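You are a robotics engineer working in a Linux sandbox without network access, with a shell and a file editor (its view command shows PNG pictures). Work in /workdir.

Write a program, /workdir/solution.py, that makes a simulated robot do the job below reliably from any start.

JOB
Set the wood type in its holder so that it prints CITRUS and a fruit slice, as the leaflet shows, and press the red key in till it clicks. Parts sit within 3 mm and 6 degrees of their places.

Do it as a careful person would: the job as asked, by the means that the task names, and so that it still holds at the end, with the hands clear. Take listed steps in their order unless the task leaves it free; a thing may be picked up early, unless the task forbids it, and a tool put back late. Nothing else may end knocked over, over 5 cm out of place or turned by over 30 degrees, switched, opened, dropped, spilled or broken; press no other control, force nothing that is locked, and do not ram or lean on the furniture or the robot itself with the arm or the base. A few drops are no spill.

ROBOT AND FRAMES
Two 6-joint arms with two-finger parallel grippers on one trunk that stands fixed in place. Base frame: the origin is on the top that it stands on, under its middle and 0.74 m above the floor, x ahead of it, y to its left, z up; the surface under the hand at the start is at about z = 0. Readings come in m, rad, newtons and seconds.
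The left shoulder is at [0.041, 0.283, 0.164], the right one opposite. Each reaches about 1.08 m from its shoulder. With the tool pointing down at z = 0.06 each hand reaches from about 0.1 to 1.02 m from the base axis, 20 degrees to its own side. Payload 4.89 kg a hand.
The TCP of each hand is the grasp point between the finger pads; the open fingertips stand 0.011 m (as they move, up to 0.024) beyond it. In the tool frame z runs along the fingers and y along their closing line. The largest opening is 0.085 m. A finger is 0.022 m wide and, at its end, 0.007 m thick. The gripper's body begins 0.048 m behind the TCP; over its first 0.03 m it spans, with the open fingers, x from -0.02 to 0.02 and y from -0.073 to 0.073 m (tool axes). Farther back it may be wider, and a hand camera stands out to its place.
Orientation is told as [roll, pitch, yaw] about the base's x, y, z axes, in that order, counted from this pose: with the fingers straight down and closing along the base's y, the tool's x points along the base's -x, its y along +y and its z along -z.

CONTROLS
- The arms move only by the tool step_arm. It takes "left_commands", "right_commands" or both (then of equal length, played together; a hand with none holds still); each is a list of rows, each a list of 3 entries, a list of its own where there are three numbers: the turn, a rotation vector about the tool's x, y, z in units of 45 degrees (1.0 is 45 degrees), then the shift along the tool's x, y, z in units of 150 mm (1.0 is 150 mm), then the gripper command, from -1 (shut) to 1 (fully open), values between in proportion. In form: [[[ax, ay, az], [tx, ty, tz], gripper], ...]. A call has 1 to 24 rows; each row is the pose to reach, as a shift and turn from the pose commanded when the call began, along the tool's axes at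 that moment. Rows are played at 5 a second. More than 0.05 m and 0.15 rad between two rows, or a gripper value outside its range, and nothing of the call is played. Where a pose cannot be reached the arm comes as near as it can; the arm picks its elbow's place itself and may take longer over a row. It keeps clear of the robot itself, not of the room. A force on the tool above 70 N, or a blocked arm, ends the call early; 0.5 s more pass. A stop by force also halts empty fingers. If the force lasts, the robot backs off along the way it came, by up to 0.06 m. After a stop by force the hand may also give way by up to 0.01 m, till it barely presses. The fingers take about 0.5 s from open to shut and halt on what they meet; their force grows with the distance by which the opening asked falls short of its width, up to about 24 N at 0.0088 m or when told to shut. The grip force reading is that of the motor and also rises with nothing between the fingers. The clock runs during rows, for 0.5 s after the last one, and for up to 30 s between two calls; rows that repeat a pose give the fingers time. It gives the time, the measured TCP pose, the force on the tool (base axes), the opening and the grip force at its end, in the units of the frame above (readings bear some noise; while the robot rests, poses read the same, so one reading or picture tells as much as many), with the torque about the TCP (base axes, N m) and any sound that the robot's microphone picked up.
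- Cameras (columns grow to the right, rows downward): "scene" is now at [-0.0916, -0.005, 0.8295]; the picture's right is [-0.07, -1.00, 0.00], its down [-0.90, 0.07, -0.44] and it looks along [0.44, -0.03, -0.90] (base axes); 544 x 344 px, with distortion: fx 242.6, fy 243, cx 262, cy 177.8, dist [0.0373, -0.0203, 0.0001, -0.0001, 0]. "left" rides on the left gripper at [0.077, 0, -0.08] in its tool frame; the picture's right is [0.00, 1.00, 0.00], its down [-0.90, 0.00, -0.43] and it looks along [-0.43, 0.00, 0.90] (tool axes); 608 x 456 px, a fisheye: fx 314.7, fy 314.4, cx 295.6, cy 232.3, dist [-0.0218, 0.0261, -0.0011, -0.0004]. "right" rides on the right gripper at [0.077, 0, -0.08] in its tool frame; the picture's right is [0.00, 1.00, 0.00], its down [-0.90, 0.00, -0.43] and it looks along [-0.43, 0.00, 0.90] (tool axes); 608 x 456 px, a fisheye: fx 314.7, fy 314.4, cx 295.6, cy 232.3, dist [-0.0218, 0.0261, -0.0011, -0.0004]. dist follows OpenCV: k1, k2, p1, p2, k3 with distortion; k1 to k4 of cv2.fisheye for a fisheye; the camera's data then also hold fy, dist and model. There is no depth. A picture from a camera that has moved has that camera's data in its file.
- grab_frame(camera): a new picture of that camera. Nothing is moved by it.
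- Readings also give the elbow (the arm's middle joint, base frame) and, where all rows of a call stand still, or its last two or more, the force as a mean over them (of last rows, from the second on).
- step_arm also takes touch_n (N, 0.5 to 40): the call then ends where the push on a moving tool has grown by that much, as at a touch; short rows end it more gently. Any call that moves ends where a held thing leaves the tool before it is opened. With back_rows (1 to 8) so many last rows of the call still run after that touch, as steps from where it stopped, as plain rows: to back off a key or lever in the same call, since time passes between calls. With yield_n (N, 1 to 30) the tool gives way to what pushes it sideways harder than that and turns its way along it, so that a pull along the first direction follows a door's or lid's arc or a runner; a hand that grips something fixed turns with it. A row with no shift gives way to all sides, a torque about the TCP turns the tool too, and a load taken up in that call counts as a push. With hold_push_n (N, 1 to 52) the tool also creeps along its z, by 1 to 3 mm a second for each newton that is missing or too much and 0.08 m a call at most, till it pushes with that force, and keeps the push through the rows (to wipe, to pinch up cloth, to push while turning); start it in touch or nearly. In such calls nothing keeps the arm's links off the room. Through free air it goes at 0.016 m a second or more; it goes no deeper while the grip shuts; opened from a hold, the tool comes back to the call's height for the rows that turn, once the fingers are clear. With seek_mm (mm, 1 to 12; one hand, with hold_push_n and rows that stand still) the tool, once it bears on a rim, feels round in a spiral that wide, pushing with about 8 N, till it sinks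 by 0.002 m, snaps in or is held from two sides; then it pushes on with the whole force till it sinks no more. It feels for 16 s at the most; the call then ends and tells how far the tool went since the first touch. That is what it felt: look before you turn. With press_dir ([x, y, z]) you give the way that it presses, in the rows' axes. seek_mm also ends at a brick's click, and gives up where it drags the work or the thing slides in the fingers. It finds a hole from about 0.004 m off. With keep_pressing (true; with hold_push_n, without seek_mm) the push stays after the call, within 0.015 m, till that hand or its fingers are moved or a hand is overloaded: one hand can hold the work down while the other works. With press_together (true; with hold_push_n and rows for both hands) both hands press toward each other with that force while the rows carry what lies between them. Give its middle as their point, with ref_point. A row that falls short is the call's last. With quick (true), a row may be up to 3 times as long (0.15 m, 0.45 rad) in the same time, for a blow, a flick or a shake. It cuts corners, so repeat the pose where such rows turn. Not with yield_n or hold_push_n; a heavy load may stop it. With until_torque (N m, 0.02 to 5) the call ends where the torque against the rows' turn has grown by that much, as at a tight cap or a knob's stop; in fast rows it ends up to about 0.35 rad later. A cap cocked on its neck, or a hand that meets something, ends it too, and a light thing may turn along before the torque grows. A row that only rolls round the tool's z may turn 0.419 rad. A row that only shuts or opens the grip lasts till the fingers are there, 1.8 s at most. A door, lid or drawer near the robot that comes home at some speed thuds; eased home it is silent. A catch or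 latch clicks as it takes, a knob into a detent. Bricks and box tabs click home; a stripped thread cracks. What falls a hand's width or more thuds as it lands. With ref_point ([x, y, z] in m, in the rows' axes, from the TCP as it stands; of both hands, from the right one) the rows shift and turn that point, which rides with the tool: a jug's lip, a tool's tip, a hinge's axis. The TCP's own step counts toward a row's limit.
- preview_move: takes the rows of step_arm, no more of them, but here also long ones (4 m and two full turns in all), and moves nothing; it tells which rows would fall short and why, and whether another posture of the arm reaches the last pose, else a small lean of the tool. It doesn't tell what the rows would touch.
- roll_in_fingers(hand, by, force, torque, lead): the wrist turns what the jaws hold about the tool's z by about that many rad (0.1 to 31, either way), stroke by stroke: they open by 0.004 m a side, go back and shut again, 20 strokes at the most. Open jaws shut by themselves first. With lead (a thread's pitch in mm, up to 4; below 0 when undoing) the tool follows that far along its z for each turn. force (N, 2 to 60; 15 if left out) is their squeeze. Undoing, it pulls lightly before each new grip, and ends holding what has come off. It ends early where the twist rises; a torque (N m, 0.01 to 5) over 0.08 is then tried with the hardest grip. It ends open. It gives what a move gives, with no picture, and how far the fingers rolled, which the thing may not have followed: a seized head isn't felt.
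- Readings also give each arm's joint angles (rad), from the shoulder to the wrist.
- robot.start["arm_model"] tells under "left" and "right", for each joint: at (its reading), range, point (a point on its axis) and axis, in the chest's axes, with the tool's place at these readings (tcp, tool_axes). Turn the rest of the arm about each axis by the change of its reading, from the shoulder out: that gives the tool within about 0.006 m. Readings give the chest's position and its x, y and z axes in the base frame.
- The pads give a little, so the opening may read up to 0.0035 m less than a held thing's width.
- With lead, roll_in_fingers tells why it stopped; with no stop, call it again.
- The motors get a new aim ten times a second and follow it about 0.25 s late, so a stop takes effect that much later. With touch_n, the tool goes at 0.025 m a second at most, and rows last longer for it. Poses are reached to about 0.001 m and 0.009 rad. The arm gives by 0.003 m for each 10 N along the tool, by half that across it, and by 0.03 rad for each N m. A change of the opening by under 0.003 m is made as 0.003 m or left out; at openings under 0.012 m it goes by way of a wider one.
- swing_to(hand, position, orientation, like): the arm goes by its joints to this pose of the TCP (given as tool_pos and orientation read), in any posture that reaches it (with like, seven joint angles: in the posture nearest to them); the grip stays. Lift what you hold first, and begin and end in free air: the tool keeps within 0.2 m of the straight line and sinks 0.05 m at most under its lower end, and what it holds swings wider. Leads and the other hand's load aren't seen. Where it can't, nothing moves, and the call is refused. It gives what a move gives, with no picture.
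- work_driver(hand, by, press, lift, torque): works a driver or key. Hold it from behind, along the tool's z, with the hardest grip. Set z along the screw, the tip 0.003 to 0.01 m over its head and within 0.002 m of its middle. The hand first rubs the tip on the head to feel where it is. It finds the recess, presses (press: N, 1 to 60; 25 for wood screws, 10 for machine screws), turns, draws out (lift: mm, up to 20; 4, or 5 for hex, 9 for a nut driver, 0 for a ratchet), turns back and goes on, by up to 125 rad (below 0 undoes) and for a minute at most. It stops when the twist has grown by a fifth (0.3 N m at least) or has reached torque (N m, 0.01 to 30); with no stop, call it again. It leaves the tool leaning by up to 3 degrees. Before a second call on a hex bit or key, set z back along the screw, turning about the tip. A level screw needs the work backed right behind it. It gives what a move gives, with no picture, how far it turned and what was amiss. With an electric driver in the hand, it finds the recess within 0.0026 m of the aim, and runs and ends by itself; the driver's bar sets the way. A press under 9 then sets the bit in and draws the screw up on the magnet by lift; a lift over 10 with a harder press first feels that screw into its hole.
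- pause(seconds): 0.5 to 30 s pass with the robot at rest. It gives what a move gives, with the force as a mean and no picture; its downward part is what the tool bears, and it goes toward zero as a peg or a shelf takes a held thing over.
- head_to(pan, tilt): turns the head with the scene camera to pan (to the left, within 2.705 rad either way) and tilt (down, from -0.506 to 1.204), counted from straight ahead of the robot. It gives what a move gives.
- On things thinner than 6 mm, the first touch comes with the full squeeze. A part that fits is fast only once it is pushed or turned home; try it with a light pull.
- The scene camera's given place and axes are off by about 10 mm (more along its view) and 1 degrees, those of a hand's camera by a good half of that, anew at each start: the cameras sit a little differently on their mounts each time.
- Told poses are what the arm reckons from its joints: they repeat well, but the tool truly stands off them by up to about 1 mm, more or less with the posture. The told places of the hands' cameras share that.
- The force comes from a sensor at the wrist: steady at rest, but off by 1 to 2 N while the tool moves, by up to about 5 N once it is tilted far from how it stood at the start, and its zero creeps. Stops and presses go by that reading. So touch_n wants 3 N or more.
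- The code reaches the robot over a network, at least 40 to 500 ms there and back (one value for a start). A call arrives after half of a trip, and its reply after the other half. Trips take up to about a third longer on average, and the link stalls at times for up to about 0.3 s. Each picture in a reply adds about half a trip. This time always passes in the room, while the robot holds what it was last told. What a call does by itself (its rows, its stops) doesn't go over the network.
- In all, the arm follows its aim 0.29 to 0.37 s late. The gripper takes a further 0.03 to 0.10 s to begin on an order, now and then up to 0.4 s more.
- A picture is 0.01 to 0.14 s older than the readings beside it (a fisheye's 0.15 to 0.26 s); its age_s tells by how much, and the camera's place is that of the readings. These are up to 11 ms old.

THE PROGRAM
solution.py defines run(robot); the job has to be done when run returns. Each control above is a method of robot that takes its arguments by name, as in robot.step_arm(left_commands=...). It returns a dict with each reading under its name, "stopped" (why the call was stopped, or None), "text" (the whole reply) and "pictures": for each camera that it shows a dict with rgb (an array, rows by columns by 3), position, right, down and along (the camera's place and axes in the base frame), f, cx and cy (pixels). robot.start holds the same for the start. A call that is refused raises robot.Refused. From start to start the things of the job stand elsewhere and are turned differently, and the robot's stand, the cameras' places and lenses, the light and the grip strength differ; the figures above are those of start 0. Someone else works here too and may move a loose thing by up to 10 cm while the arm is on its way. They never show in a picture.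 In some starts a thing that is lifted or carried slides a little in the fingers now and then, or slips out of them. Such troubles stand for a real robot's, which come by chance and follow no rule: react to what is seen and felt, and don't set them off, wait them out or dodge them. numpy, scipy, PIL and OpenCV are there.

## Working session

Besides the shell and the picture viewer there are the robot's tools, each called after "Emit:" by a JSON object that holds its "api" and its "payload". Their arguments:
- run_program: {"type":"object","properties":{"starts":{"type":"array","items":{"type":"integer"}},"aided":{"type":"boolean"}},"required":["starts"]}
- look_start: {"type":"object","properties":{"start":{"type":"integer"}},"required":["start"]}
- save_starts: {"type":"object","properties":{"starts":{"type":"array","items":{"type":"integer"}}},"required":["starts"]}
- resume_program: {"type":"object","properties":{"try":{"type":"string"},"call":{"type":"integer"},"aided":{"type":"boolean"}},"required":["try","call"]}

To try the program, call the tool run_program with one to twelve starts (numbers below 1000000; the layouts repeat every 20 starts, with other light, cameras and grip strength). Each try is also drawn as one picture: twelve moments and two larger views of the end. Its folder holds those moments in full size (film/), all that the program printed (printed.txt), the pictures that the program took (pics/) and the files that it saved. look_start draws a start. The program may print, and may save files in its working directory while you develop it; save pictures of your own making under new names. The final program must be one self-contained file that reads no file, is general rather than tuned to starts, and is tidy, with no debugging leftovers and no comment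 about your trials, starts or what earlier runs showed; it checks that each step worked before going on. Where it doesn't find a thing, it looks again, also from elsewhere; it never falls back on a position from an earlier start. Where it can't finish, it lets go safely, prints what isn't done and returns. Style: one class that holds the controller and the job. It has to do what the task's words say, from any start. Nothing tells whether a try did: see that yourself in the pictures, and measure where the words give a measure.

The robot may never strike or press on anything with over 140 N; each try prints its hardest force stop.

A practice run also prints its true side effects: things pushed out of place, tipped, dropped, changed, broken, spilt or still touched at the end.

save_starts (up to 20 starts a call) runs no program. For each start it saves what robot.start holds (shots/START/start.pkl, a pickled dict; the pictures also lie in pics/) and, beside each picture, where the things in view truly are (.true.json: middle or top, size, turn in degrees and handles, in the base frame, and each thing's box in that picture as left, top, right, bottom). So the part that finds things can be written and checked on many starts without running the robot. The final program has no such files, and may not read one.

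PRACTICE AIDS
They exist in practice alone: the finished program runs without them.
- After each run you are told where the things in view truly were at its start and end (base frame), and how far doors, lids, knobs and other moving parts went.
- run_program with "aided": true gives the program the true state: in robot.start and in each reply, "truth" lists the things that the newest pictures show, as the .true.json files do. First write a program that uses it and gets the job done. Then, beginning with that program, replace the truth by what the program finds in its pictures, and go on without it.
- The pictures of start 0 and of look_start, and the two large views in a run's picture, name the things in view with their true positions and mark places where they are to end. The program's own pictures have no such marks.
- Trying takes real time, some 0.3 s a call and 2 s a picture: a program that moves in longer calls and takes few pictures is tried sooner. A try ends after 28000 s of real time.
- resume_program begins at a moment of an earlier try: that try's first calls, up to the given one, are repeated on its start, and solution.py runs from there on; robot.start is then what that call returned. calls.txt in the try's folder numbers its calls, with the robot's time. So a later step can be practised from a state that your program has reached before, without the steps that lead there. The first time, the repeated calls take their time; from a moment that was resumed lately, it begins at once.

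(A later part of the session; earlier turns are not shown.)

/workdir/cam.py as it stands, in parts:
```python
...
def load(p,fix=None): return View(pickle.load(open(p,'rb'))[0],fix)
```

Emit:
{"api": "run_program", "payload": {"starts": [15,4,8,9,12,13,2,17]}}

```text
start 15: the program ran to its end; ended at 79 s after 190 calls; force stops 0; side effects: none; picture: runs/008_start15/film.png
truly, at the start (base frame, m): letter c block middle [0.061, -0.086, 0.012], turned 4.0 degrees; letter i block middle [0.303, -0.33, 0.012], turned -56.0 degrees; letter t block middle [0.124, -0.163, 0.012], turned -99.0 degrees; letter r block middle [0.188, -0.041, 0.012], turned 23.0 degrees; letter u block middle [0.166, -0.368, 0.012], turned 118.0 degrees; letter s block middle [0.389, -0.021, 0.012], turned -70.0 degrees; fruit slice block middle [0.395, 0.274, 0.012], turned 10.0 degrees; locking key middle [0.348, -0.253, 0.008], turned 119.0 degrees; leaflet middle [0.536, -0.128, 0.133], turned -91.0 degrees; letter o block middle [0.314, 0.159, 0.012], turned -99.0 degrees; blue whole pan middle [0.308, -0.525, 0.006], turned -86.0 degrees; black whole pan middle [0.305, -0.579, 0.006], turned -95.0 degrees; leaflet middle [0.519, -0.795, 0.133], turned -94.0 degrees; orange whole pan middle [0.244, -0.494, 0.006], turned -102.0 degrees; yellow whole pan middle [0.248, -0.441, 0.006], turned -102.0 degrees; brown whole pan middle [0.241, -0.548, 0.006], turned -87.0 degrees
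truly, at the end (base frame, m): letter c block middle [0.061, -0.086, 0.012], turned 4.0 degrees; letter i block middle [0.303, -0.33, 0.012], turned -56.0 degrees; letter t block middle [0.124, -0.163, 0.012], turned -99.0 degrees; letter r block middle [0.188, -0.041, 0.012], turned 23.0 degrees; letter u block middle [0.166, -0.368, 0.012], turned 118.0 degrees; letter s block middle [0.389, -0.021, 0.012], turned -70.0 degrees; fruit slice block middle [0.395, 0.274, 0.012], turned 10.0 degrees; locking key middle [0.348, -0.253, 0.008], turned 119.0 degrees; letter o block middle [0.314, 0.159, 0.012], turned -99.0 degrees
 every row is in reach
left 15 i b 0.303 -0.33 -56 every row is in reach
left 15 i b 0.303 -0.33 -236 left hand would fall short: row 2, 3, 4 (row 2: joint 6 at its end (1 is at the shoulder); short by 0.006 m and 0.14 rad; another posture of the arm reaches the last pose)
left 15 t b 0.124 -0.163 -99 every row is in reach
left 15 t b 0.124 -0.163 81 every row is in reach
left 15 u b 0.166 -0.368 118 left hand would fall short: row 2, 3, 4 (row 2: joint 6 at its end (1 is at the shoulder); short by 0.008 m and 0.035 rad; no clear posture reaches the last pose from here)
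left 15 u b 0.166 -0.368 -62 left hand would fall short: row 3, 4 (row 3: the arm would meet the other arm; short by 0.042 m and 0.0 rad; no clear posture reaches the last pose from here)
left 16 s b 0.127 0.139 95 every row is in reach
left 16 s b 0.127 0.139 -85 every row is in reach
left 17 s b 0.263 0.307 -94 left hand would fall short: row 4 (row 4: the arm would meet the robot's body; short by 0.012 m and 0.0 rad; no clear posture reaches the last pose from here; it does with the tool turned by [0.017, 0.262, 0.0] rad about the base axes)
left 17 s b 0.263 0.307 86 left hand would fall short: row 4 (row 4: the arm would meet the robot's body; short by 0.012 m and 0.0 rad; no clear posture reaches the last pose from here; it does with the tool turned by [-0.017, -0.262, 0.0] rad about the base axes)
left 18 c b 0.123 0.198 93 left hand would fall short: row 4 (row 4: the arm would meet the robot's body; short by 0.013 m and 0.0 rad; no clear posture reaches the last pose from here; it does with the tool turned by [-0.175, -0.192, 0.0] rad about the base axes)
left 18 c b 0.123 0.198 -87 left hand would fall short: row 4 (row 4: the arm would meet the robot's body; short by 0.013 m and 0.0 rad; no clear posture reaches the last pose from here; it does with the tool turned by [-0.017, 0.262, 0.0] rad about the base axes)
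left 18 loc 0.203 -0.299 92 every row is in reach
left 18 loc 0.203 -0.299 -88 every row is in reach
left 19 s b 0.099 -0.025 1 left hand would fall short: row 4 (row 4: the arm would meet the robot's body; short by 0.004 m and 0.0 rad; no clear posture reaches the last pose from here; it does with the tool turned by [-0.192, 0.175, 0.0] rad about the base axes)
left 19 s b 0.099 -0.025 -179 every row is in reach
left move [0.39 0.24 0.4  0.   0.   0.  ] err [-0.9 -0.2 -0.2 -2.  -4.   0. ] None 78.9 [0.134, -0.323, 0.0, 1.703, 1.382, 1.569, 0.134]
real 182.1056203842163

start 4: the program ran to its end; ended at 70 s after 36 calls; force stops 0; side effects: none; picture: runs/008_start4/film.png
truly, at the start (base frame, m): letter c block middle [0.326, -0.089, 0.012], turned -22.0 degrees; letter i block middle [0.235, -0.294, 0.012], turned 169.0 degrees; letter t block middle [0.161, -0.236, 0.012], turned -108.0 degrees; letter r block middle [0.391, 0.089, 0.012], turned 18.0 degrees; letter u block middle [0.401, -0.058, 0.012], turned 96.0 degrees; letter s block middle [0.338, -0.282, 0.012], turned -136.0 degrees; fruit slice block middle [0.467, 0.126, 0.012], turned -70.0 degrees; leaflet middle [0.564, -0.202, 0.133], turned -93.0 degrees; letter o block middle [0.324, 0.109, 0.012], turned -100.0 degrees; blue whole pan middle [0.302, -0.575, 0.006], turned -88.0 degrees; black whole pan middle [0.298, -0.629, 0.006], turned -97.0 degrees; yellow whole pan middle [0.243, -0.489, 0.006], turned -103.0 degrees; leaflet middle [0.506, -0.85, 0.133], turned -95.0 degrees; orange whole pan middle [0.239, -0.543, 0.006], turned -103.0 degrees
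truly, at the end (base frame, m): letter c block middle [0.326, -0.089, 0.012], turned -22.0 degrees; letter i block middle [0.235, -0.294, 0.012], turned 169.0 degrees; letter t block middle [0.161, -0.236, 0.012], turned -108.0 degrees; letter r block middle [0.391, 0.089, 0.012], turned 18.0 degrees; letter u block middle [0.401, -0.058, 0.012], turned 96.0 degrees; letter s block middle [0.338, -0.282, 0.012], turned -136.0 degrees; fruit slice block middle [0.467, 0.126, 0.012], turned -70.0 degrees; locking key middle [0.148, -0.302, 0.008], turned -174.0 degrees; letter o block middle [0.324, 0.109, 0.012], turned -100.0 degrees
 0.25  0.  ] err [-0.3  0.   0.5 -2.   0.   0. ] None 16.2 [0.115, -0.175, 0.0, 1.548, 1.126, 1.543, 0.113]
right move [ 0.39 -0.24  0.2   0.    0.25  0.  ] err [ 0.4 -0.1  0.1 -2.   0.   0. ] None 18.4 [0.115, -0.141, 0.0, 2.039, 1.648, 1.543, 0.112]
right move [0.39 0.   0.2  0.   0.25 0.  ] err [ 0.4  0.1  0.  -2.   0.   0. ] None 20.9 [0.586, 0.209, 0.0, 1.684, 1.684, 1.435, 0.572]
right move [0.39 0.22 0.2  0.   0.25 0.  ] err [-0.2 -0.2 -0.1 -2.   0.   0. ] None 23.7 [0.845, 0.632, 0.0, 1.082, 1.545, 1.386, 0.829]
right move [0.22 0.2  0.2  0.   0.25 0.  ] err [-0.1  0.   0.  -2.   0.   0. ] None 26.0 [1.025, 0.407, 0.0, 1.44, 1.714, 1.36, 1.011]
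right move [0.22 0.   0.2  0.   0.25 0.  ] err [ 0.4  0.1  0.  -2.   0.   0. ] None 28.4 [0.803, -0.024, 0.0, 1.953, 1.752, 1.393, 0.787]
right move [ 0.24 -0.19  0.2   0.    0.25  0.  ] err [-0.4  0.3 -0.2 -2.   0.   0. ] None 30.7 [0.351, -0.421, 0.0, 2.234, 1.58, 1.487, 0.342]
right move [ 0.39 -0.24  0.4   0.    0.    0.  ] err [ 0.5 -0.2 -0.3 -3.   2.  -2. ] None 33.4 [0.136, -0.318, 0.0, 1.698, 1.379, 1.574, 0.138]
left move [0.48  0.286 0.4   0.    0.    0.   ] err [-0.1 -0.2  0.1  0.   0.  -2. ] None 42.2 [0.0, -0.161, 0.0, 1.581, 1.421, 1.571, -0.002]
right move [-0.196 -0.779  0.4    0.     0.    -2.5  ] err [ 1.1 -0.4 -0.8 -3.   3.   0. ] None 51.4 [-2.496, -0.157, 0.0, 1.581, 1.419, 1.574, 0.003]
left move [0.39 0.24 0.4  0.   0.25 0.  ] err [ 0.3  1.1  0.7  2.  -2.   2. ] None 53.1 [0.113, -0.175, 0.0, 1.548, 1.126, 1.545, 0.112]
left move [0.39 0.24 0.2  0.   0.25 0.  ] err [-0.2  1.3  0.2  2.  -2.   2. ] None 55.2 [0.113, -0.147, 0.0, 2.042, 1.649, 1.545, 0.112]
left move [0.39 0.   0.2  0.   0.25 0.  ] err [-0.4  1.  -0.2  2.   0.   0. ] None 57.8 [0.586, 0.206, 0.0, 1.689, 1.684, 1.435, 0.571]
left move [ 0.39 -0.22  0.2   0.    0.25  0.  ] err [-0.6  0.6  0.3  2.   0.   0. ] None 60.3 [0.845, 0.63, 0.0, 1.086, 1.546, 1.386, 0.827]
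left move [ 0.22 -0.2   0.2   0.    0.25  0.  ] err [0.  1.3 0.7 0.  0.  0. ] None 62.7 [1.025, 0.403, 0.0, 1.443, 1.714, 1.36, 1.009]
left move [0.22 0.   0.2  0.   0.25 0.  ] err [-0.2  0.9  0.3  0.   0.   0. ] None 65.2 [0.801, -0.028, 0.0, 1.955, 1.751, 1.393, 0.785]
left move [0.24 0.19 0.2  0.   0.25 0.  ] err [-0.5  1.   0.   0.   0.   0. ] None 67.5 [0.349, -0.424, 0.0, 2.236, 1.576, 1.487, 0.337]
left move [0.39 0.24 0.4  0.   0.   0.  ] err [-0.5  1.   0.2  2.  -2.   0. ] None 70.2 [0.133, -0.323, 0.0, 1.702, 1.379, 1.573, 0.133]
real 137.39287734031677

start 8: the program ran to its end; ended at 77 s after 36 calls; force stops 0; side effects: none; picture: runs/008_start8/film.png
truly, at the start (base frame, m): letter c block middle [0.279, 0.083, 0.012], turned 128.0 degrees; letter i block middle [0.402, -0.12, 0.012], turned -76.0 degrees; letter t block middle [0.048, -0.21, 0.012], turned -40.0 degrees; letter r block middle [0.127, -0.019, 0.012], turned -151.0 degrees; letter u block middle [0.399, -0.247, 0.012], turned -31.0 degrees; letter s block middle [0.365, 0.141, 0.012], turned 37.0 degrees; fruit slice block middle [0.087, -0.137, 0.012], turned 28.0 degrees; locking key middle [0.103, -0.243, 0.008], turned 75.0 degrees; leaflet middle [0.56, -0.1, 0.133], turned -97.0 degrees; blue whole pan middle [0.274, -0.55, 0.006], turned -89.0 degrees; black whole pan middle [0.268, -0.604, 0.006], turned -98.0 degrees; yellow whole pan middle [0.217, -0.462, 0.006], turned -104.0 degrees; orange whole pan middle [0.211, -0.516, 0.006], turned -104.0 degrees; brown whole pan middle [0.205, -0.57, 0.006], turned -90.0 degrees; letter o block middle [0.311, 0.134, 0.012], turned -101.0 degrees; green whole pan middle [0.2, -0.623, 0.006], turned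 -97.0 degrees
truly, at the end (base frame, m): letter c block middle [0.279, 0.083, 0.012], turned 128.0 degrees; letter i block middle [0.402, -0.12, 0.012], turned -76.0 degrees; letter t block middle [0.048, -0.21, 0.012], turned -40.0 degrees; letter r block middle [0.127, -0.019, 0.012], turned -151.0 degrees; letter u block middle [0.399, -0.247, 0.012], turned -31.0 degrees; letter s block middle [0.365, 0.141, 0.012], turned 37.0 degrees; fruit slice block middle [0.087, -0.137, 0.012], turned 28.0 degrees; locking key middle [0.103, -0.243, 0.008], turned 75.0 degrees; letter o block middle [0.311, 0.134, 0.012], turned -101.0 degrees
truly, parts that move: white card box front wall turns from 90 (shut) to 0 (open) degrees: -0 at the start, -0 to -0 on the way, -0 at the end; white card box wall top turns from 90 (shut) to 0 (open) degrees: -0 at the start, -0 to -0 on the way, -0 at the end; white card box inner wall turns from 90 (shut) to 0 (open) degrees: -0 at the start, -0 to -0 on the way, -0 at the end
.25  0.  ] err [ 0.4  0.1  0.4  0.  -4.   0. ] None 16.0 [0.115, -0.175, 0.0, 1.548, 1.129, 1.543, 0.112]
right move [ 0.39 -0.24  0.2   0.    0.25  0.  ] err [ 0.6  0.4  0.   0.  -4.   0. ] None 18.4 [0.115, -0.143, 0.0, 2.04, 1.653, 1.543, 0.112]
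right move [0.39 0.   0.2  0.   0.25 0.  ] err [ 0.   0.  -0.4  0.  -2.   0. ] None 21.4 [0.586, 0.208, 0.0, 1.688, 1.688, 1.435, 0.572]
right move [0.39 0.22 0.2  0.   0.25 0.  ] err [ 0.4  0.1  0.   0.  -2.   0. ] None 24.5 [0.845, 0.63, 0.0, 1.084, 1.548, 1.386, 0.827]
right move [0.22 0.2  0.2  0.   0.25 0.  ] err [ 0.1  0.  -0.2  2.  -2.   0. ] None 27.3 [1.025, 0.405, 0.0, 1.442, 1.717, 1.36, 1.011]
right move [0.22 0.   0.2  0.   0.25 0.  ] err [ 0.3  0.2 -0.5  2.  -2.   0. ] None 30.2 [0.801, -0.026, 0.0, 1.955, 1.756, 1.393, 0.785]
right move [ 0.24 -0.19  0.2   0.    0.25  0.  ] err [ 0.2  0.  -0.5  0.  -2.   0. ] None 33.0 [0.349, -0.422, 0.0, 2.236, 1.583, 1.487, 0.339]
right move [ 0.39 -0.24  0.4   0.    0.    0.  ] err [ 0.2  0.1 -0.3  0.   2.  -2. ] None 36.2 [0.134, -0.319, 0.0, 1.7, 1.379, 1.571, 0.136]
left move [0.48  0.286 0.4   0.    0.    0.   ] err [-0.3 -0.5 -0.6  0.   3.   0. ] None 44.5 [0.002, -0.157, 0.0, 1.58, 1.417, 1.571, 0.002]
right move [-0.196 -0.779  0.4    0.     0.    -2.5  ] err [ 1.1 -0.6 -1.2  1.   0.   3. ] None 54.2 [-2.498, -0.161, 0.0, 1.585, 1.424, 1.569, -0.002]
left move [0.39 0.24 0.4  0.   0.25 0.  ] err [ 0.5  0.3 -0.4  0.   0.   2. ] None 56.2 [0.115, -0.173, 0.0, 1.548, 1.127, 1.543, 0.112]
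left move [0.39 0.24 0.2  0.   0.25 0.  ] err [ 0.  -0.3 -0.3  0.   2.   2. ] None 58.5 [0.117, -0.141, 0.0, 2.039, 1.649, 1.543, 0.113]
left move [0.39 0.   0.2  0.   0.25 0.  ] err [ 0.  -0.5  0.2  2.   2.   2. ] None 61.6 [0.586, 0.209, 0.0, 1.684, 1.682, 1.433, 0.572]
left move [ 0.39 -0.22  0.2   0.    0.25  0.  ] err [-0.1 -0.5  0.1  2.   2.   2. ] None 64.7 [0.845, 0.634, 0.0, 1.079, 1.541, 1.384, 0.829]
left move [ 0.22 -0.2   0.2   0.    0.25  0.  ] err [ 0.   0.4 -0.1  2.   2.   2. ] None 67.5 [1.025, 0.405, 0.0, 1.442, 1.714, 1.358, 1.011]
left move [0.22 0.   0.2  0.   0.25 0.  ] err [ 0.  -0.5 -0.6  0.   2.   2. ] None 70.3 [0.803, -0.024, 0.0, 1.953, 1.752, 1.391, 0.789]
left move [0.24 0.19 0.2  0.   0.25 0.  ] err [-0.1  0.2 -0.2  0.   2.   2. ] None 73.2 [0.349, -0.421, 0.0, 2.234, 1.578, 1.485, 0.34]
left move [0.39 0.24 0.4  0.   0.   0.  ] err [ 0.   0.1 -0.2  0.   0.   2. ] None 76.4 [0.134, -0.319, 0.0, 1.7, 1.379, 1.571, 0.136]
real 147.116685628891

start 9: the program ran to its end; ended at 65 s after 36 calls; force stops 0; side effects: none; picture: runs/008_start9/film.png
truly, at the start (base frame, m): letter c block middle [0.269, 0.232, 0.012], turned 110.0 degrees; letter i block middle [0.122, 0.062, 0.012], turned 80.0 degrees; letter t block middle [0.374, 0.189, 0.012], turned 34.0 degrees; letter r block middle [0.04, 0.209, 0.012], turned 40.0 degrees; letter u block middle [0.255, -0.225, 0.012], turned 146.0 degrees; letter s block middle [0.364, 0.029, 0.012], turned -15.0 degrees; fruit slice block middle [0.293, -0.006, 0.012], turned -150.0 degrees; locking key middle [0.177, -0.1, 0.008], turned 136.0 degrees; leaflet middle [0.515, 0.122, 0.133], turned -82.0 degrees; blue whole pan middle [0.352, -0.352, 0.006],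 turned -76.0 degrees; letter o block middle [0.234, 0.323, 0.012], turned -88.0 degrees; yellow whole pan middle [0.277, -0.28, 0.006], turned -91.0 degrees; black whole pan middle [0.359, -0.406, 0.006], turned -85.0 degrees; orange whole pan middle [0.284, -0.333, 0.006], turned -91.0 degrees; letter e block middle [0.213, -0.173, 0.012], turned -90.0 degrees; brown whole pan middle [0.29, -0.387, 0.006], turned -77.0 degrees
truly, at the end (base frame, m): letter c block middle [0.269, 0.232, 0.012], turned 110.0 degrees; letter i block middle [0.122, 0.062, 0.012], turned 80.0 degrees; letter t block middle [0.374, 0.189, 0.012], turned 34.0 degrees; letter r block middle [0.04, 0.209, 0.012], turned 40.0 degrees; letter u block middle [0.255, -0.225, 0.012], turned 146.0 degrees; letter s block middle [0.364, 0.029, 0.012], turned -15.0 degrees; fruit slice block middle [0.293, -0.006, 0.012], turned -150.0 degrees; locking key middle [0.177, -0.1, 0.008], turned 136.0 degrees; leaflet middle [0.515, 0.122, 0.133], turned -82.0 degrees; letter o block middle [0.234, 0.323, 0.012], turned -88.0 degrees
25  0.  ] err [ 0.3 -0.1  0.  -3.   0.  -4. ] None 13.7 [0.117, -0.173, 0.0, 1.548, 1.126, 1.545, 0.115]
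right move [ 0.39 -0.24  0.2   0.    0.25  0.  ] err [-0.1 -0.4  0.1 -3.   0.  -4. ] None 15.8 [0.115, -0.143, 0.0, 2.039, 1.648, 1.545, 0.115]
right move [0.39 0.   0.2  0.   0.25 0.  ] err [-0.2 -0.   0.3 -2.   0.  -4. ] None 18.4 [0.588, 0.208, 0.0, 1.684, 1.682, 1.435, 0.576]
right move [0.39 0.22 0.2  0.   0.25 0.  ] err [-0.4 -0.1  0.2 -2.   2.  -4. ] None 20.9 [0.845, 0.632, 0.0, 1.082, 1.543, 1.386, 0.831]
right move [0.22 0.2  0.2  0.   0.25 0.  ] err [-0.2  0.2 -0.5 -2.   2.  -4. ] None 23.2 [1.025, 0.407, 0.0, 1.44, 1.714, 1.358, 1.014]
right move [0.22 0.   0.2  0.   0.25 0.  ] err [ 0.   0.4 -0.2 -2.   2.  -4. ] None 25.5 [0.803, -0.024, 0.0, 1.951, 1.751, 1.393, 0.791]
right move [ 0.24 -0.19  0.2   0.    0.25  0.  ] err [-0.7 -0.4 -0.1 -2.   0.  -4. ] None 27.8 [0.351, -0.422, 0.0, 2.234, 1.576, 1.487, 0.344]
right move [ 0.39 -0.24  0.4   0.    0.    0.  ] err [ 0.4 -0.2  0.4  0.   3.  -3. ] None 30.5 [0.134, -0.318, 0.0, 1.696, 1.375, 1.571, 0.136]
left move [0.48  0.286 0.4   0.    0.    0.   ] err [-0.4 -0.1  0.   4.   0.  -2. ] None 38.3 [0.003, -0.161, 0.0, 1.581, 1.421, 1.574, 0.002]
right move [-0.196 -0.779  0.4    0.     0.    -2.5  ] err [0.2 0.3 0.8 2.  2.  2. ] None 46.6 [-2.501, -0.159, 0.0, 1.578, 1.417, 1.569, -0.003]
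left move [0.39 0.24 0.4  0.   0.25 0.  ] err [-0.4  0.   0.5  4.   3.   0. ] None 48.4 [0.117, -0.173, 0.0, 1.545, 1.122, 1.545, 0.113]
left move [0.39 0.24 0.2  0.   0.25 0.  ] err [-0.8  0.1  0.5 -2.   1.  -2. ] None 50.5 [0.113, -0.145, 0.0, 2.04, 1.646, 1.541, 0.108]
left move [0.39 0.   0.2  0.   0.25 0.  ] err [-0.5  0.3  0.4 -2.   1.  -2. ] None 53.0 [0.586, 0.206, 0.0, 1.688, 1.684, 1.431, 0.571]
left move [ 0.39 -0.22  0.2   0.    0.25  0.  ] err [-1.  -0.2  0.2 -2.   1.  -2. ] None 55.5 [0.845, 0.63, 0.0, 1.084, 1.546, 1.382, 0.827]
left move [ 0.22 -0.2   0.2   0.    0.25  0.  ] err [-0.3  0.   0.4 -2.   1.  -2. ] None 57.8 [1.025, 0.405, 0.0, 1.442, 1.716, 1.356, 1.009]
left move [0.22 0.   0.2  0.   0.25 0.  ] err [-0.7 -0.2  0.2 -2.   1.  -2. ] None 60.1 [0.803, -0.026, 0.0, 1.955, 1.752, 1.391, 0.785]
left move [0.24 0.19 0.2  0.   0.25 0.  ] err [-0.6  0.3  0.2 -2.   1.  -2. ] None 62.5 [0.347, -0.424, 0.0, 2.236, 1.576, 1.484, 0.335]
left move [0.39 0.24 0.4  0.   0.   0.  ] err [-0.7  0.4  0.5 -4.   2.   0. ] None 65.2 [0.131, -0.321, 0.0, 1.698, 1.375, 1.567, 0.131]
real 135.1094400882721

start 12: the program ran to its end; ended at 74 s after 36 calls; force stops 0; side effects: none; picture: runs/008_start12/film.png
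truly, at the start (base frame, m): letter c block middle [0.216, 0.286, 0.012], turned -12.0 degrees; letter i block middle [0.145, 0.032, 0.012], turned 23.0 degrees; letter t block middle [0.367, -0.256, 0.012], turned -156.0 degrees; letter r block middle [0.312, 0.171, 0.012], turned -101.0 degrees; letter u block middle [0.35, -0.177, 0.012], turned -53.0 degrees; letter s block middle [0.064, 0.116, 0.012], turned 49.0 degrees; fruit slice block middle [0.31, 0.238, 0.012], turned 148.0 degrees; locking key middle [0.375, 0.037, 0.008], turned 101.0 degrees; leaflet middle [0.534, 0.107, 0.133], turned -90.0 degrees; letter o block middle [0.285, 0.296, 0.012], turned -96.0 degrees; blue whole pan middle [0.305, -0.388, 0.006], turned -84.0 degrees; yellow whole pan middle [0.241, -0.306, 0.006], turned -100.0 degrees; letter e block middle [0.193, -0.191, 0.012], turned -98.0 degrees; orange whole pan middle [0.24, -0.36, 0.006], turned -100.0 degrees; black whole pan middle [0.304, -0.442, 0.006], turned -93.0 degrees
truly, at the end (base frame, m): letter c block middle [0.216, 0.286, 0.012], turned -12.0 degrees; letter i block middle [0.145, 0.032, 0.012], turned 23.0 degrees; letter t block middle [0.367, -0.256, 0.012], turned -156.0 degrees; letter r block middle [0.312, 0.171, 0.012], turned -101.0 degrees; letter u block middle [0.35, -0.177, 0.012], turned -53.0 degrees; letter s block middle [0.064, 0.116, 0.012], turned 49.0 degrees; fruit slice block middle [0.31, 0.238, 0.012], turned 148.0 degrees; locking key middle [0.375, 0.037, 0.008], turned 101.0 degrees; leaflet middle [0.534, 0.107, 0.133], turned -90.0 degrees; letter o block middle [0.285, 0.296, 0.012], turned -96.0 degrees
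truly, parts that move: white card box inner wall turns from 90 (shut) to 0 (open) degrees: -0 at the start, -0 to -0 on the way, -0 at the end
0.25  0.  ] err [-0.3 -0.4  0.5  0.  -2.   0. ] None 14.2 [0.115, -0.175, 0.0, 1.548, 1.126, 1.543, 0.112]
right move [ 0.39 -0.24  0.2   0.    0.25  0.  ] err [ 0.5  0.  -0.1  0.   0.   0. ] None 16.5 [0.115, -0.141, 0.0, 2.04, 1.651, 1.543, 0.112]
right move [0.39 0.   0.2  0.   0.25 0.  ] err [-0.2  0.4 -0.3 -2.   0.   0. ] None 19.6 [0.588, 0.208, 0.0, 1.686, 1.684, 1.435, 0.572]
right move [0.39 0.22 0.2  0.   0.25 0.  ] err [-0.5  0.3 -0.9 -2.   0.   0. ] None 22.6 [0.845, 0.632, 0.0, 1.082, 1.546, 1.386, 0.829]
right move [0.22 0.2  0.2  0.   0.25 0.  ] err [ 0.5 -0.3 -0.8 -2.  -2.   0. ] None 25.5 [1.025, 0.407, 0.0, 1.442, 1.716, 1.36, 1.011]
right move [0.22 0.   0.2  0.   0.25 0.  ] err [-0.3 -0.3 -0.7  0.  -2.   0. ] None 28.3 [0.803, -0.026, 0.0, 1.955, 1.754, 1.393, 0.787]
right move [ 0.24 -0.19  0.2   0.    0.25  0.  ] err [-0.3  0.3 -0.8  0.   0.   0. ] None 31.1 [0.351, -0.421, 0.0, 2.236, 1.58, 1.487, 0.34]
right move [ 0.39 -0.24  0.4   0.    0.    0.  ] err [ 0.3  0.   0.   2.  -4.   0. ] None 34.3 [0.134, -0.321, 0.0, 1.702, 1.382, 1.569, 0.134]
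left move [0.48  0.286 0.4   0.    0.    0.   ] err [-0.5 -0.6 -0.7  2.   2.   2. ] None 42.4 [0.002, -0.159, 0.0, 1.581, 1.421, 1.573, 0.003]
right move [-0.196 -0.779  0.4    0.     0.    -2.5  ] err [-0.2  0.2 -0.6  2.   3.   3. ] None 51.4 [-2.501, -0.159, 0.0, 1.58, 1.417, 1.569, -0.003]
left move [0.39 0.24 0.4  0.   0.25 0.  ] err [ 0.1 -0.4 -0.3 -2.   1.   1. ] None 53.4 [0.115, -0.173, 0.0, 1.548, 1.126, 1.541, 0.113]
left move [0.39 0.24 0.2  0.   0.25 0.  ] err [-0.1 -0.4 -0.3 -2.   1.   1. ] None 55.7 [0.115, -0.141, 0.0, 2.04, 1.648, 1.541, 0.113]
left move [0.39 0.   0.2  0.   0.25 0.  ] err [ 0.2 -0.1 -0.5 -2.   1.   1. ] None 58.7 [0.585, 0.208, 0.0, 1.688, 1.686, 1.431, 0.572]
left move [ 0.39 -0.22  0.2   0.    0.25  0.  ] err [ 0.   0.4 -0.8 -3.   3.   1. ] None 61.7 [0.841, 0.63, 0.0, 1.089, 1.55, 1.381, 0.827]
left move [ 0.22 -0.2   0.2   0.    0.25  0.  ] err [ 0.   0.  -0.6 -3.   3.   1. ] None 64.6 [1.023, 0.405, 0.0, 1.445, 1.719, 1.354, 1.011]
left move [0.22 0.   0.2  0.   0.25 0.  ] err [-0.4 -0.4 -0.7 -3.   1.   1. ] None 67.4 [0.801, -0.026, 0.0, 1.957, 1.756, 1.388, 0.787]
left move [0.24 0.19 0.2  0.   0.25 0.  ] err [-0.3 -0.4 -0.7 -2.   1.   1. ] None 70.2 [0.349, -0.421, 0.0, 2.236, 1.578, 1.484, 0.339]
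left move [0.39 0.24 0.4  0.   0.   0.  ] err [ 0.3 -0.2 -0.4  2.   0.   3. ] None 73.4 [0.136, -0.318, 0.0, 1.7, 1.381, 1.573, 0.14]
real 149.3998749256134

start 13: the program ran to its end; ended at 67 s after 36 calls; force stops 0; side effects: none; picture: runs/008_start13/film.png
truly, at the start (base frame, m): letter c block middle [0.352, -0.154, 0.012], turned 87.0 degrees; letter i block middle [0.018, -0.087, 0.012], turned 71.0 degrees; letter t block middle [0.303, -0.058, 0.012], turned 180.0 degrees; letter r block middle [0.241, 0.074, 0.012], turned 34.0 degrees; letter u block middle [0.133, -0.033, 0.012], turned -166.0 degrees; letter s block middle [0.351, 0.056, 0.012], turned 140.0 degrees; fruit slice block middle [0.369, 0.167, 0.012], turned 152.0 degrees; locking key middle [0.253, -0.29, 0.008], turned 117.0 degrees; leaflet middle [0.542, -0.138, 0.133], turned -96.0 degrees; letter o block middle [0.292, 0.143, 0.012], turned -99.0 degrees; letter e block middle [0.178, -0.341, 0.012], turned -101.0 degrees
truly, at the end (base frame, m): letter c block middle [0.352, -0.154, 0.012], turned 87.0 degrees; letter i block middle [0.018, -0.087, 0.012], turned 71.0 degrees; letter t block middle [0.303, -0.058, 0.012], turned 180.0 degrees; letter r block middle [0.241, 0.074, 0.012], turned 34.0 degrees; letter u block middle [0.133, -0.033, 0.012], turned -166.0 degrees; letter s block middle [0.351, 0.056, 0.012], turned 140.0 degrees; fruit slice block middle [0.369, 0.167, 0.012], turned 152.0 degrees; locking key middle [0.253, -0.29, 0.008], turned 117.0 degrees; letter o block middle [0.292, 0.143, 0.012], turned -99.0 degrees
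truly, parts that move: white card box left front ear turns from 90 (shut) to 0 (open) degrees: -0 at the start, -0 to -0 on the way, -0 at the end; white card box left side turns from 90 (shut) to 0 (open) degrees: 0 at the start, 0 to 0 on the way, 0 at the end; white card box front wall turns from 90 (shut) to 0 (open) degrees: -0 at the start, -0 to -0 on the way, -0 at the end; white card box inner wall turns from 90 (shut) to 0 (open) degrees: -0 at the start, -0 to -0 on the way, -0 at the end
25  0.  ] err [ 0.2 -0.1 -0.3 -2.   0.  -2. ] None 14.0 [0.115, -0.173, 0.0, 1.548, 1.126, 1.543, 0.113]
right move [ 0.39 -0.24  0.2   0.    0.25  0.  ] err [ 0.4  0.3  0.1 -2.   0.  -2. ] None 16.2 [0.117, -0.141, 0.0, 2.039, 1.649, 1.543, 0.113]
right move [0.39 0.   0.2  0.   0.25 0.  ] err [-0.4  0.4 -0.4 -2.   0.  -2. ] None 18.7 [0.588, 0.209, 0.0, 1.686, 1.684, 1.435, 0.576]
right move [0.39 0.22 0.2  0.   0.25 0.  ] err [-0.8  0.9 -0.6 -2.   0.  -2. ] None 21.3 [0.846, 0.632, 0.0, 1.082, 1.545, 1.386, 0.831]
right move [0.22 0.2  0.2  0.   0.25 0.  ] err [ 0.   0.2 -0.6 -2.   0.  -2. ] None 23.7 [1.026, 0.407, 0.0, 1.44, 1.716, 1.36, 1.012]
right move [0.22 0.   0.2  0.   0.25 0.  ] err [ 0.1  0.3 -0.6 -2.   0.  -2. ] None 26.0 [0.803, -0.024, 0.0, 1.953, 1.752, 1.393, 0.789]
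right move [ 0.24 -0.19  0.2   0.    0.25  0.  ] err [-0.2  0.4 -0.8 -2.   0.  -2. ] None 28.4 [0.351, -0.421, 0.0, 2.234, 1.58, 1.487, 0.342]
right move [ 0.39 -0.24  0.4   0.    0.    0.  ] err [ 0.3  0.  -0.7  3.   2.  -2. ] None 31.2 [0.133, -0.319, 0.0, 1.7, 1.381, 1.567, 0.134]
left move [0.48  0.286 0.4   0.    0.    0.   ] err [-0.3  0.  -0.3  2.   0.   0. ] None 39.0 [0.002, -0.161, 0.0, 1.583, 1.422, 1.573, 0.002]
right move [-0.196 -0.779  0.4    0.     0.    -2.5  ] err [-0.   0.  -0.7  2.  -2.   1. ] None 47.5 [-2.501, -0.162, 0.0, 1.585, 1.424, 1.569, -0.003]
left move [0.39 0.24 0.4  0.   0.25 0.  ] err [-0.6  0.5  0.6  0.   1.   2. ] None 49.3 [0.113, -0.175, 0.0, 1.546, 1.124, 1.543, 0.112]
left move [0.39 0.24 0.2  0.   0.25 0.  ] err [-0.2  0.7 -0.1  0.   1.   2. ] None 51.5 [0.113, -0.143, 0.0, 2.04, 1.648, 1.543, 0.112]
left move [0.39 0.   0.2  0.   0.25 0.  ] err [-0.8  0.3  0.2  0.   1.   2. ] None 54.1 [0.586, 0.206, 0.0, 1.688, 1.682, 1.433, 0.572]
left move [ 0.39 -0.22  0.2   0.    0.25  0.  ] err [-0.7  0.2 -0.5  0.   1.   2. ] None 56.7 [0.845, 0.63, 0.0, 1.086, 1.546, 1.384, 0.829]
left move [ 0.22 -0.2   0.2   0.    0.25  0.  ] err [-0.1  1.  -0.1  0.   1.   2. ] None 59.0 [1.025, 0.405, 0.0, 1.443, 1.716, 1.356, 1.011]
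left move [0.22 0.   0.2  0.   0.25 0.  ] err [-0.2  0.7 -0.7  0.   1.   2. ] None 61.4 [0.801, -0.026, 0.0, 1.957, 1.752, 1.391, 0.785]
left move [0.24 0.19 0.2  0.   0.25 0.  ] err [-0.5  0.1 -0.5  0.   1.   2. ] None 63.8 [0.349, -0.421, 0.0, 2.234, 1.578, 1.485, 0.34]
left move [0.39 0.24 0.4  0.   0.   0.  ] err [ 0.   0.1  0.  -1.   0.   2. ] None 66.5 [0.133, -0.321, 0.0, 1.7, 1.379, 1.569, 0.134]
real 135.54858088493347

start 2: the program ran to its end; ended at 67 s after 36 calls; force stops 0; side effects: none; picture: runs/008_start2/film.png
truly, at the start (base frame, m): letter c block middle [0.329, 0.317, 0.012], turned 159.0 degrees; letter i block middle [0.271, -0.156, 0.012], turned 4.0 degrees; letter t block middle [0.403, -0.052, 0.012], turned -64.0 degrees; letter r block middle [0.385, 0.14, 0.012], turned -163.0 degrees; letter u block middle [0.316, -0.125, 0.012], turned 84.0 degrees; letter s block middle [0.324, 0.104, 0.012], turned 109.0 degrees; fruit slice block middle [0.183, 0.304, 0.012], turned -36.0 degrees; locking key middle [0.131, -0.084, 0.008], turned -79.0 degrees; leaflet middle [0.548, 0.071, 0.133], turned -84.0 degrees; letter e block middle [0.216, -0.201, 0.012], turned -95.0 degrees; letter o block middle [0.277, 0.292, 0.012], turned -93.0 degrees
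truly, at the end (base frame, m): letter c block middle [0.329, 0.317, 0.012], turned 159.0 degrees; letter i block middle [0.271, -0.156, 0.012], turned 4.0 degrees; letter t block middle [0.403, -0.052, 0.012], turned -64.0 degrees; letter r block middle [0.385, 0.14, 0.012], turned -163.0 degrees; letter u block middle [0.316, -0.125, 0.012], turned 84.0 degrees; letter s block middle [0.324, 0.104, 0.012], turned 109.0 degrees; fruit slice block middle [0.183, 0.304, 0.012], turned -36.0 degrees; locking key middle [0.131, -0.084, 0.008], turned -79.0 degrees; leaflet middle [0.548, 0.071, 0.133], turned -84.0 degrees; letter o block middle [0.277, 0.292, 0.012], turned -93.0 degrees
truly, parts that move: white card box inner wall turns from 90 (shut) to 0 (open) degrees: -0 at the start, -0 to -0 on the way, -0 at the end; white card box wall top turns from 90 (shut) to 0 (open) degrees: -0 at the start, -0 to -0 on the way, -0 at the end; white card box left front ear turns from 90 (shut) to 0 (open) degrees: -0 at the start, -0 to -0 on the way, -0 at the end; white card box front wall turns from 90 (shut) to 0 (open) degrees: -0 at the start, -0 to -0 on the way, -0 at the end
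0.25  0.  ] err [-0.4 -0.2  0.8  2.  -2.   2. ] None 14.7 [0.115, -0.176, 0.0, 1.548, 1.126, 1.543, 0.11]
right move [ 0.39 -0.24  0.2   0.    0.25  0.  ] err [-0.3 -0.4  0.3  2.  -2.   2. ] None 16.9 [0.113, -0.145, 0.0, 2.04, 1.649, 1.543, 0.108]
right move [0.39 0.   0.2  0.   0.25 0.  ] err [-0.5 -0.   0.3  0.  -2.   2. ] None 19.4 [0.586, 0.206, 0.0, 1.688, 1.686, 1.435, 0.571]
right move [0.39 0.22 0.2  0.   0.25 0.  ] err [-0.3  0.  -0.3  0.  -2.   2. ] None 21.9 [0.845, 0.63, 0.0, 1.086, 1.548, 1.388, 0.827]
right move [0.22 0.2  0.2  0.   0.25 0.  ] err [-0.5 -0.4  0.   0.  -2.   2. ] None 24.1 [1.026, 0.405, 0.0, 1.443, 1.717, 1.36, 1.011]
right move [0.22 0.   0.2  0.   0.25 0.  ] err [-0.6 -0.1 -0.1  0.  -2.   2. ] None 26.4 [0.803, -0.026, 0.0, 1.955, 1.754, 1.393, 0.787]
right move [ 0.24 -0.19  0.2   0.    0.25  0.  ] err [-0.7 -0.1 -0.1  0.  -2.   2. ] None 28.8 [0.349, -0.424, 0.0, 2.236, 1.58, 1.487, 0.339]
right move [ 0.39 -0.24  0.4   0.    0.    0.  ] err [ 0.   0.  -0.4  0.   1.   2. ] None 31.4 [0.134, -0.319, 0.0, 1.698, 1.379, 1.571, 0.134]
left move [0.48  0.286 0.4   0.    0.    0.   ] err [-0.8 -0.6  0.1  3.   2.   0. ] None 39.1 [0.003, -0.159, 0.0, 1.581, 1.419, 1.574, 0.005]
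right move [-0.196 -0.779  0.4    0.     0.    -2.5  ] err [ 0.7 -0.6  0.2  0.   2.   4. ] None 48.4 [-2.498, -0.159, 0.0, 1.578, 1.417, 1.571, -0.002]
left move [0.39 0.24 0.4  0.   0.25 0.  ] err [-0.6  0.2  0.4 -2.   1.   2. ] None 50.1 [0.113, -0.175, 0.0, 1.548, 1.124, 1.541, 0.112]
left move [0.39 0.24 0.2  0.   0.25 0.  ] err [ 0.1  0.3 -0.2 -2.   1.   0. ] None 52.2 [0.113, -0.143, 0.0, 2.04, 1.648, 1.541, 0.11]
left move [0.39 0.   0.2  0.   0.25 0.  ] err [-0.4  0.1 -0.2 -2.   1.   2. ] None 54.7 [0.586, 0.208, 0.0, 1.688, 1.686, 1.431, 0.572]
left move [ 0.39 -0.22  0.2   0.    0.25  0.  ] err [-0.4 -0.2 -0.7 -2.   1.   2. ] None 57.4 [0.845, 0.63, 0.0, 1.086, 1.548, 1.382, 0.829]
left move [ 0.22 -0.2   0.2   0.    0.25  0.  ] err [-0.5  0.  -0.7 -2.   1.   2. ] None 59.7 [1.025, 0.405, 0.0, 1.445, 1.719, 1.356, 1.012]
left move [0.22 0.   0.2  0.   0.25 0.  ] err [-0.1 -0.1 -0.5 -2.   1.   2. ] None 62.0 [0.801, -0.026, 0.0, 1.955, 1.754, 1.389, 0.787]
left move [0.24 0.19 0.2  0.   0.25 0.  ] err [-0.5  0.2 -0.3 -2.   1.   0. ] None 64.2 [0.347, -0.422, 0.0, 2.236, 1.576, 1.484, 0.339]
left move [0.39 0.24 0.4  0.   0.   0.  ] err [ 0.  -0.2 -0.1  4.  -2.   4. ] None 66.9 [0.138, -0.319, 0.0, 1.7, 1.381, 1.574, 0.14]
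real 137.6611647605896

start 17: the program ran to its end; ended at 68 s after 36 calls; force stops 0; side effects: none; picture: runs/008_start17/film.png
truly, at the start (base frame, m): letter c block middle [0.427, -0.041, 0.012], turned 123.0 degrees; letter i block middle [0.344, -0.183, 0.012], turned -175.0 degrees; letter t block middle [0.402, -0.17, 0.012], turned 3.0 degrees; letter r block middle [0.422, 0.122, 0.012], turned -106.0 degrees; letter u block middle [0.179, -0.135, 0.012], turned -47.0 degrees; letter s block middle [0.263, 0.307, 0.012], turned -94.0 degrees; fruit slice block middle [0.196, 0.138, 0.012], turned 58.0 degrees; locking key middle [0.358, 0.103, 0.008], turned 25.0 degrees; leaflet middle [0.582, 0.026, 0.133], turned -90.0 degrees; blue whole pan middle [0.395, -0.427, 0.006], turned -79.0 degrees; black whole pan middle [0.399, -0.481, 0.006], turned -88.0 degrees; letter o block middle [0.314, 0.253, 0.012], turned -91.0 degrees; yellow whole pan middle [0.324, -0.35, 0.006], turned -94.0 degrees; orange whole pan middle [0.328, -0.404, 0.006], turned -94.0 degrees; brown whole pan middle [0.331, -0.458, 0.006], turned -80.0 degrees; green whole pan middle [0.335, -0.512, 0.006], turned -87.0 degrees
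truly, at the end (base frame, m): letter c block middle [0.427, -0.041, 0.012], turned 123.0 degrees; letter i block middle [0.344, -0.183, 0.012], turned -175.0 degrees; letter t block middle [0.402, -0.17, 0.012], turned 3.0 degrees; letter r block middle [0.422, 0.122, 0.012], turned -106.0 degrees; letter u block middle [0.179, -0.135, 0.012], turned -47.0 degrees; letter s block middle [0.263, 0.307, 0.012], turned -94.0 degrees; fruit slice block middle [0.196, 0.138, 0.012], turned 58.0 degrees; locking key middle [0.358, 0.103, 0.008], turned 25.0 degrees; letter o block middle [0.314, 0.253, 0.012], turned -91.0 degrees; leaflet middle [0.582, 0.026, 0.133], turned -90.0 degrees
truly, parts that move: white card box left front ear turns from 90 (shut) to 0 (open) degrees: -0 at the start, -0 to -0 on the way, -0 at the end; white card box inner wall turns from 90 (shut) to 0 (open) degrees: -0 at the start, -0 to -0 on the way, -0 at the end; white card box wall top turns from 90 (shut) to 0 (open) degrees: -0 at the start, -0 to -0 on the way, -0 at the end; white card box front wall turns from 90 (shut) to 0 (open) degrees: -0 at the start, -0 to -0 on the way, -0 at the end
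.  ] err [-0.7 -0.2 -0.1  2.  -4.   2. ] None 13.8 [0.113, -0.178, 0.0, 1.552, 1.129, 1.541, 0.11]
right move [ 0.39 -0.24  0.2   0.    0.25  0.  ] err [ 0.  -0.5 -0.6  2.  -4.   2. ] None 16.0 [0.113, -0.145, 0.0, 2.044, 1.655, 1.541, 0.108]
right move [0.39 0.   0.2  0.   0.25 0.  ] err [-0.4 -0.5 -0.2  2.  -4.   0. ] None 18.7 [0.586, 0.204, 0.0, 1.691, 1.689, 1.435, 0.572]
right move [0.39 0.22 0.2  0.   0.25 0.  ] err [-0.5 -0.6 -1.   2.  -4.   2. ] None 21.4 [0.845, 0.628, 0.0, 1.089, 1.553, 1.386, 0.829]
right move [0.22 0.2  0.2  0.   0.25 0.  ] err [-0.2 -0.9 -1.2  2.  -4.   0. ] None 23.9 [1.026, 0.403, 0.0, 1.449, 1.723, 1.36, 1.011]
right move [0.22 0.   0.2  0.   0.25 0.  ] err [-0.3 -0.8 -0.8  2.  -4.   0. ] None 26.3 [0.803, -0.03, 0.0, 1.958, 1.758, 1.393, 0.787]
right move [ 0.24 -0.19  0.2   0.    0.25  0.  ] err [ 0.2 -0.2 -0.7  2.  -4.   2. ] None 28.8 [0.349, -0.424, 0.0, 2.238, 1.583, 1.485, 0.339]
right move [ 0.39 -0.24  0.4   0.    0.    0.  ] err [-0.1 -0.1 -0.7 -4.   3.   0. ] None 31.7 [0.136, -0.318, 0.0, 1.698, 1.375, 1.573, 0.136]
left move [0.48  0.286 0.4   0.    0.    0.   ] err [ 0.3 -0.6  0.2  9.   0.   0. ] None 39.6 [0.005, -0.157, 0.0, 1.578, 1.421, 1.58, 0.005]
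right move [-0.196 -0.779  0.4    0.     0.    -2.5  ] err [-0.3 -0.1 -0.6  2.   2.  -3. ] None 48.2 [-2.501, -0.159, 0.0, 1.581, 1.421, 1.569, 0.002]
left move [0.39 0.24 0.4  0.   0.25 0.  ] err [ 0.2  0.3 -0.2  0.   3.   0. ] None 50.0 [0.115, -0.171, 0.0, 1.546, 1.124, 1.543, 0.112]
left move [0.39 0.24 0.2  0.   0.25 0.  ] err [-0.3  0.2  0.3  0.   3.   0. ] None 52.3 [0.115, -0.141, 0.0, 2.039, 1.644, 1.543, 0.112]
left move [0.39 0.   0.2  0.   0.25 0.  ] err [-0.5  0.2  0.1  0.   3.   0. ] None 55.0 [0.586, 0.209, 0.0, 1.686, 1.681, 1.433, 0.571]
left move [ 0.39 -0.22  0.2   0.    0.25  0.  ] err [-0.2 -0.1 -0.7  0.   3.   0. ] None 57.6 [0.843, 0.634, 0.0, 1.082, 1.543, 1.382, 0.827]
left move [ 0.22 -0.2   0.2   0.    0.25  0.  ] err [ 0.2  0.2 -0.8  0.   3.   0. ] None 60.1 [1.023, 0.407, 0.0, 1.442, 1.714, 1.354, 1.009]
left move [0.22 0.   0.2  0.   0.25 0.  ] err [ 0.3  0.4 -0.4  0.   3.   0. ] None 62.6 [0.799, -0.026, 0.0, 1.955, 1.751, 1.389, 0.784]
left move [0.24 0.19 0.2  0.   0.25 0.  ] err [ 0.  -0.1 -0.5  0.   3.   0. ] None 65.1 [0.349, -0.419, 0.0, 2.234, 1.576, 1.485, 0.339]
left move [0.39 0.24 0.4  0.   0.   0.  ] err [ 0.4  0.4  0.1 -2.   4.   2. ] None 68.0 [0.133, -0.318, 0.0, 1.696, 1.375, 1.569, 0.133]
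real 129.94087052345276
```

```bash
cd /workdir
python3 - <<'EOF'
import re,collections
D=collections.OrderedDict()
for l in open('runs/008_start15/printed.txt'):
    m=re.match(r'(left|right) (\d+) (.{3}) (\S+) (\S+) (\S+) (.*)',l)
    if not m: continue
    t=m[7]
    if t.startswith('every'): r='OK'
    else:
        why=re.search(r'\(row (\d): (.*?); short by (\S+) m',t)
        r=f"r{why[1]} {why[2].replace('the arm would meet ','').replace(' at its end (1 is at the shoulder)','').replace('the robot','').replace('the ','')} {why[3]}"+(' L' if 'turned by' in t else '')
    D.setdefault(f'{m[2]} {m[3]} {m[4]} {m[5]}',[]).append(f'{m[1][0]}{m[6]}:{r}')
for k,v in D.items():
    if sum('OK' in x for x in v)<2: print(k,' | '.join(v))
EOF
python3 -c "
import cv2,numpy as np,pickle
L=lambda s,n: pickle.load(open('runs/008_start%d/s_%s.pkl'%(s,n),'rb'))[0]['rgb'][::-1,::-1,::-1]
cv2.imwrite('v/a.png',np.vstack([np.hstack([L(s,n) for s,n in r]) for r in (((15,'right0'),(4,'right5'),(8,'right4')),((9,'left4'),(12,'left1'),(13,'right2')))]))
"
```

```text
2 fru 0.183 0.304 r-36:r3 other arm 0.004 L | r144:OK | l-36:r3 's body 0.042 L | l-216:r3 's body 0.025 L
4 i b 0.235 -0.294 r169:r4 's body 0.025 L | r-11:r3 's body 0.006 L | l-191:r2 joint 6 0.031 | l-11:OK
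8 t b 0.048 -0.21 r-40:r4 's body 0.029 L | r140:r4 's body 0.029 L | l-40:OK | l-220:r2 joint 6 0.011
9 r b 0.04 0.209 r40:OK | r220:r2 joint 6 0.011 | l40:r4 's body 0.028 L | l-140:r4 's body 0.028 L
13 i b 0.018 -0.087 r71:OK | r-109:r3 joint 6 0.045 | l71:r4 's body 0.064 L | l-109:r4 's body 0.064
13 loc 0.253 -0.29 r117:r4 's body 0.011 L | r-63:r4 's body 0.011 L | l117:r3 joint 6 0.135 L | l-63:OK
15 u b 0.166 -0.368 r118:r3 's body 0.097 | r-62:r3 's body 0.097 | l118:r2 joint 6 0.008 | l-62:r3 other arm 0.042
19 s b 0.099 -0.025 r1:r4 's body 0.005 L | r181:r2 joint 6 0.014 | l1:r4 's body 0.004 L | l-179:OK
```

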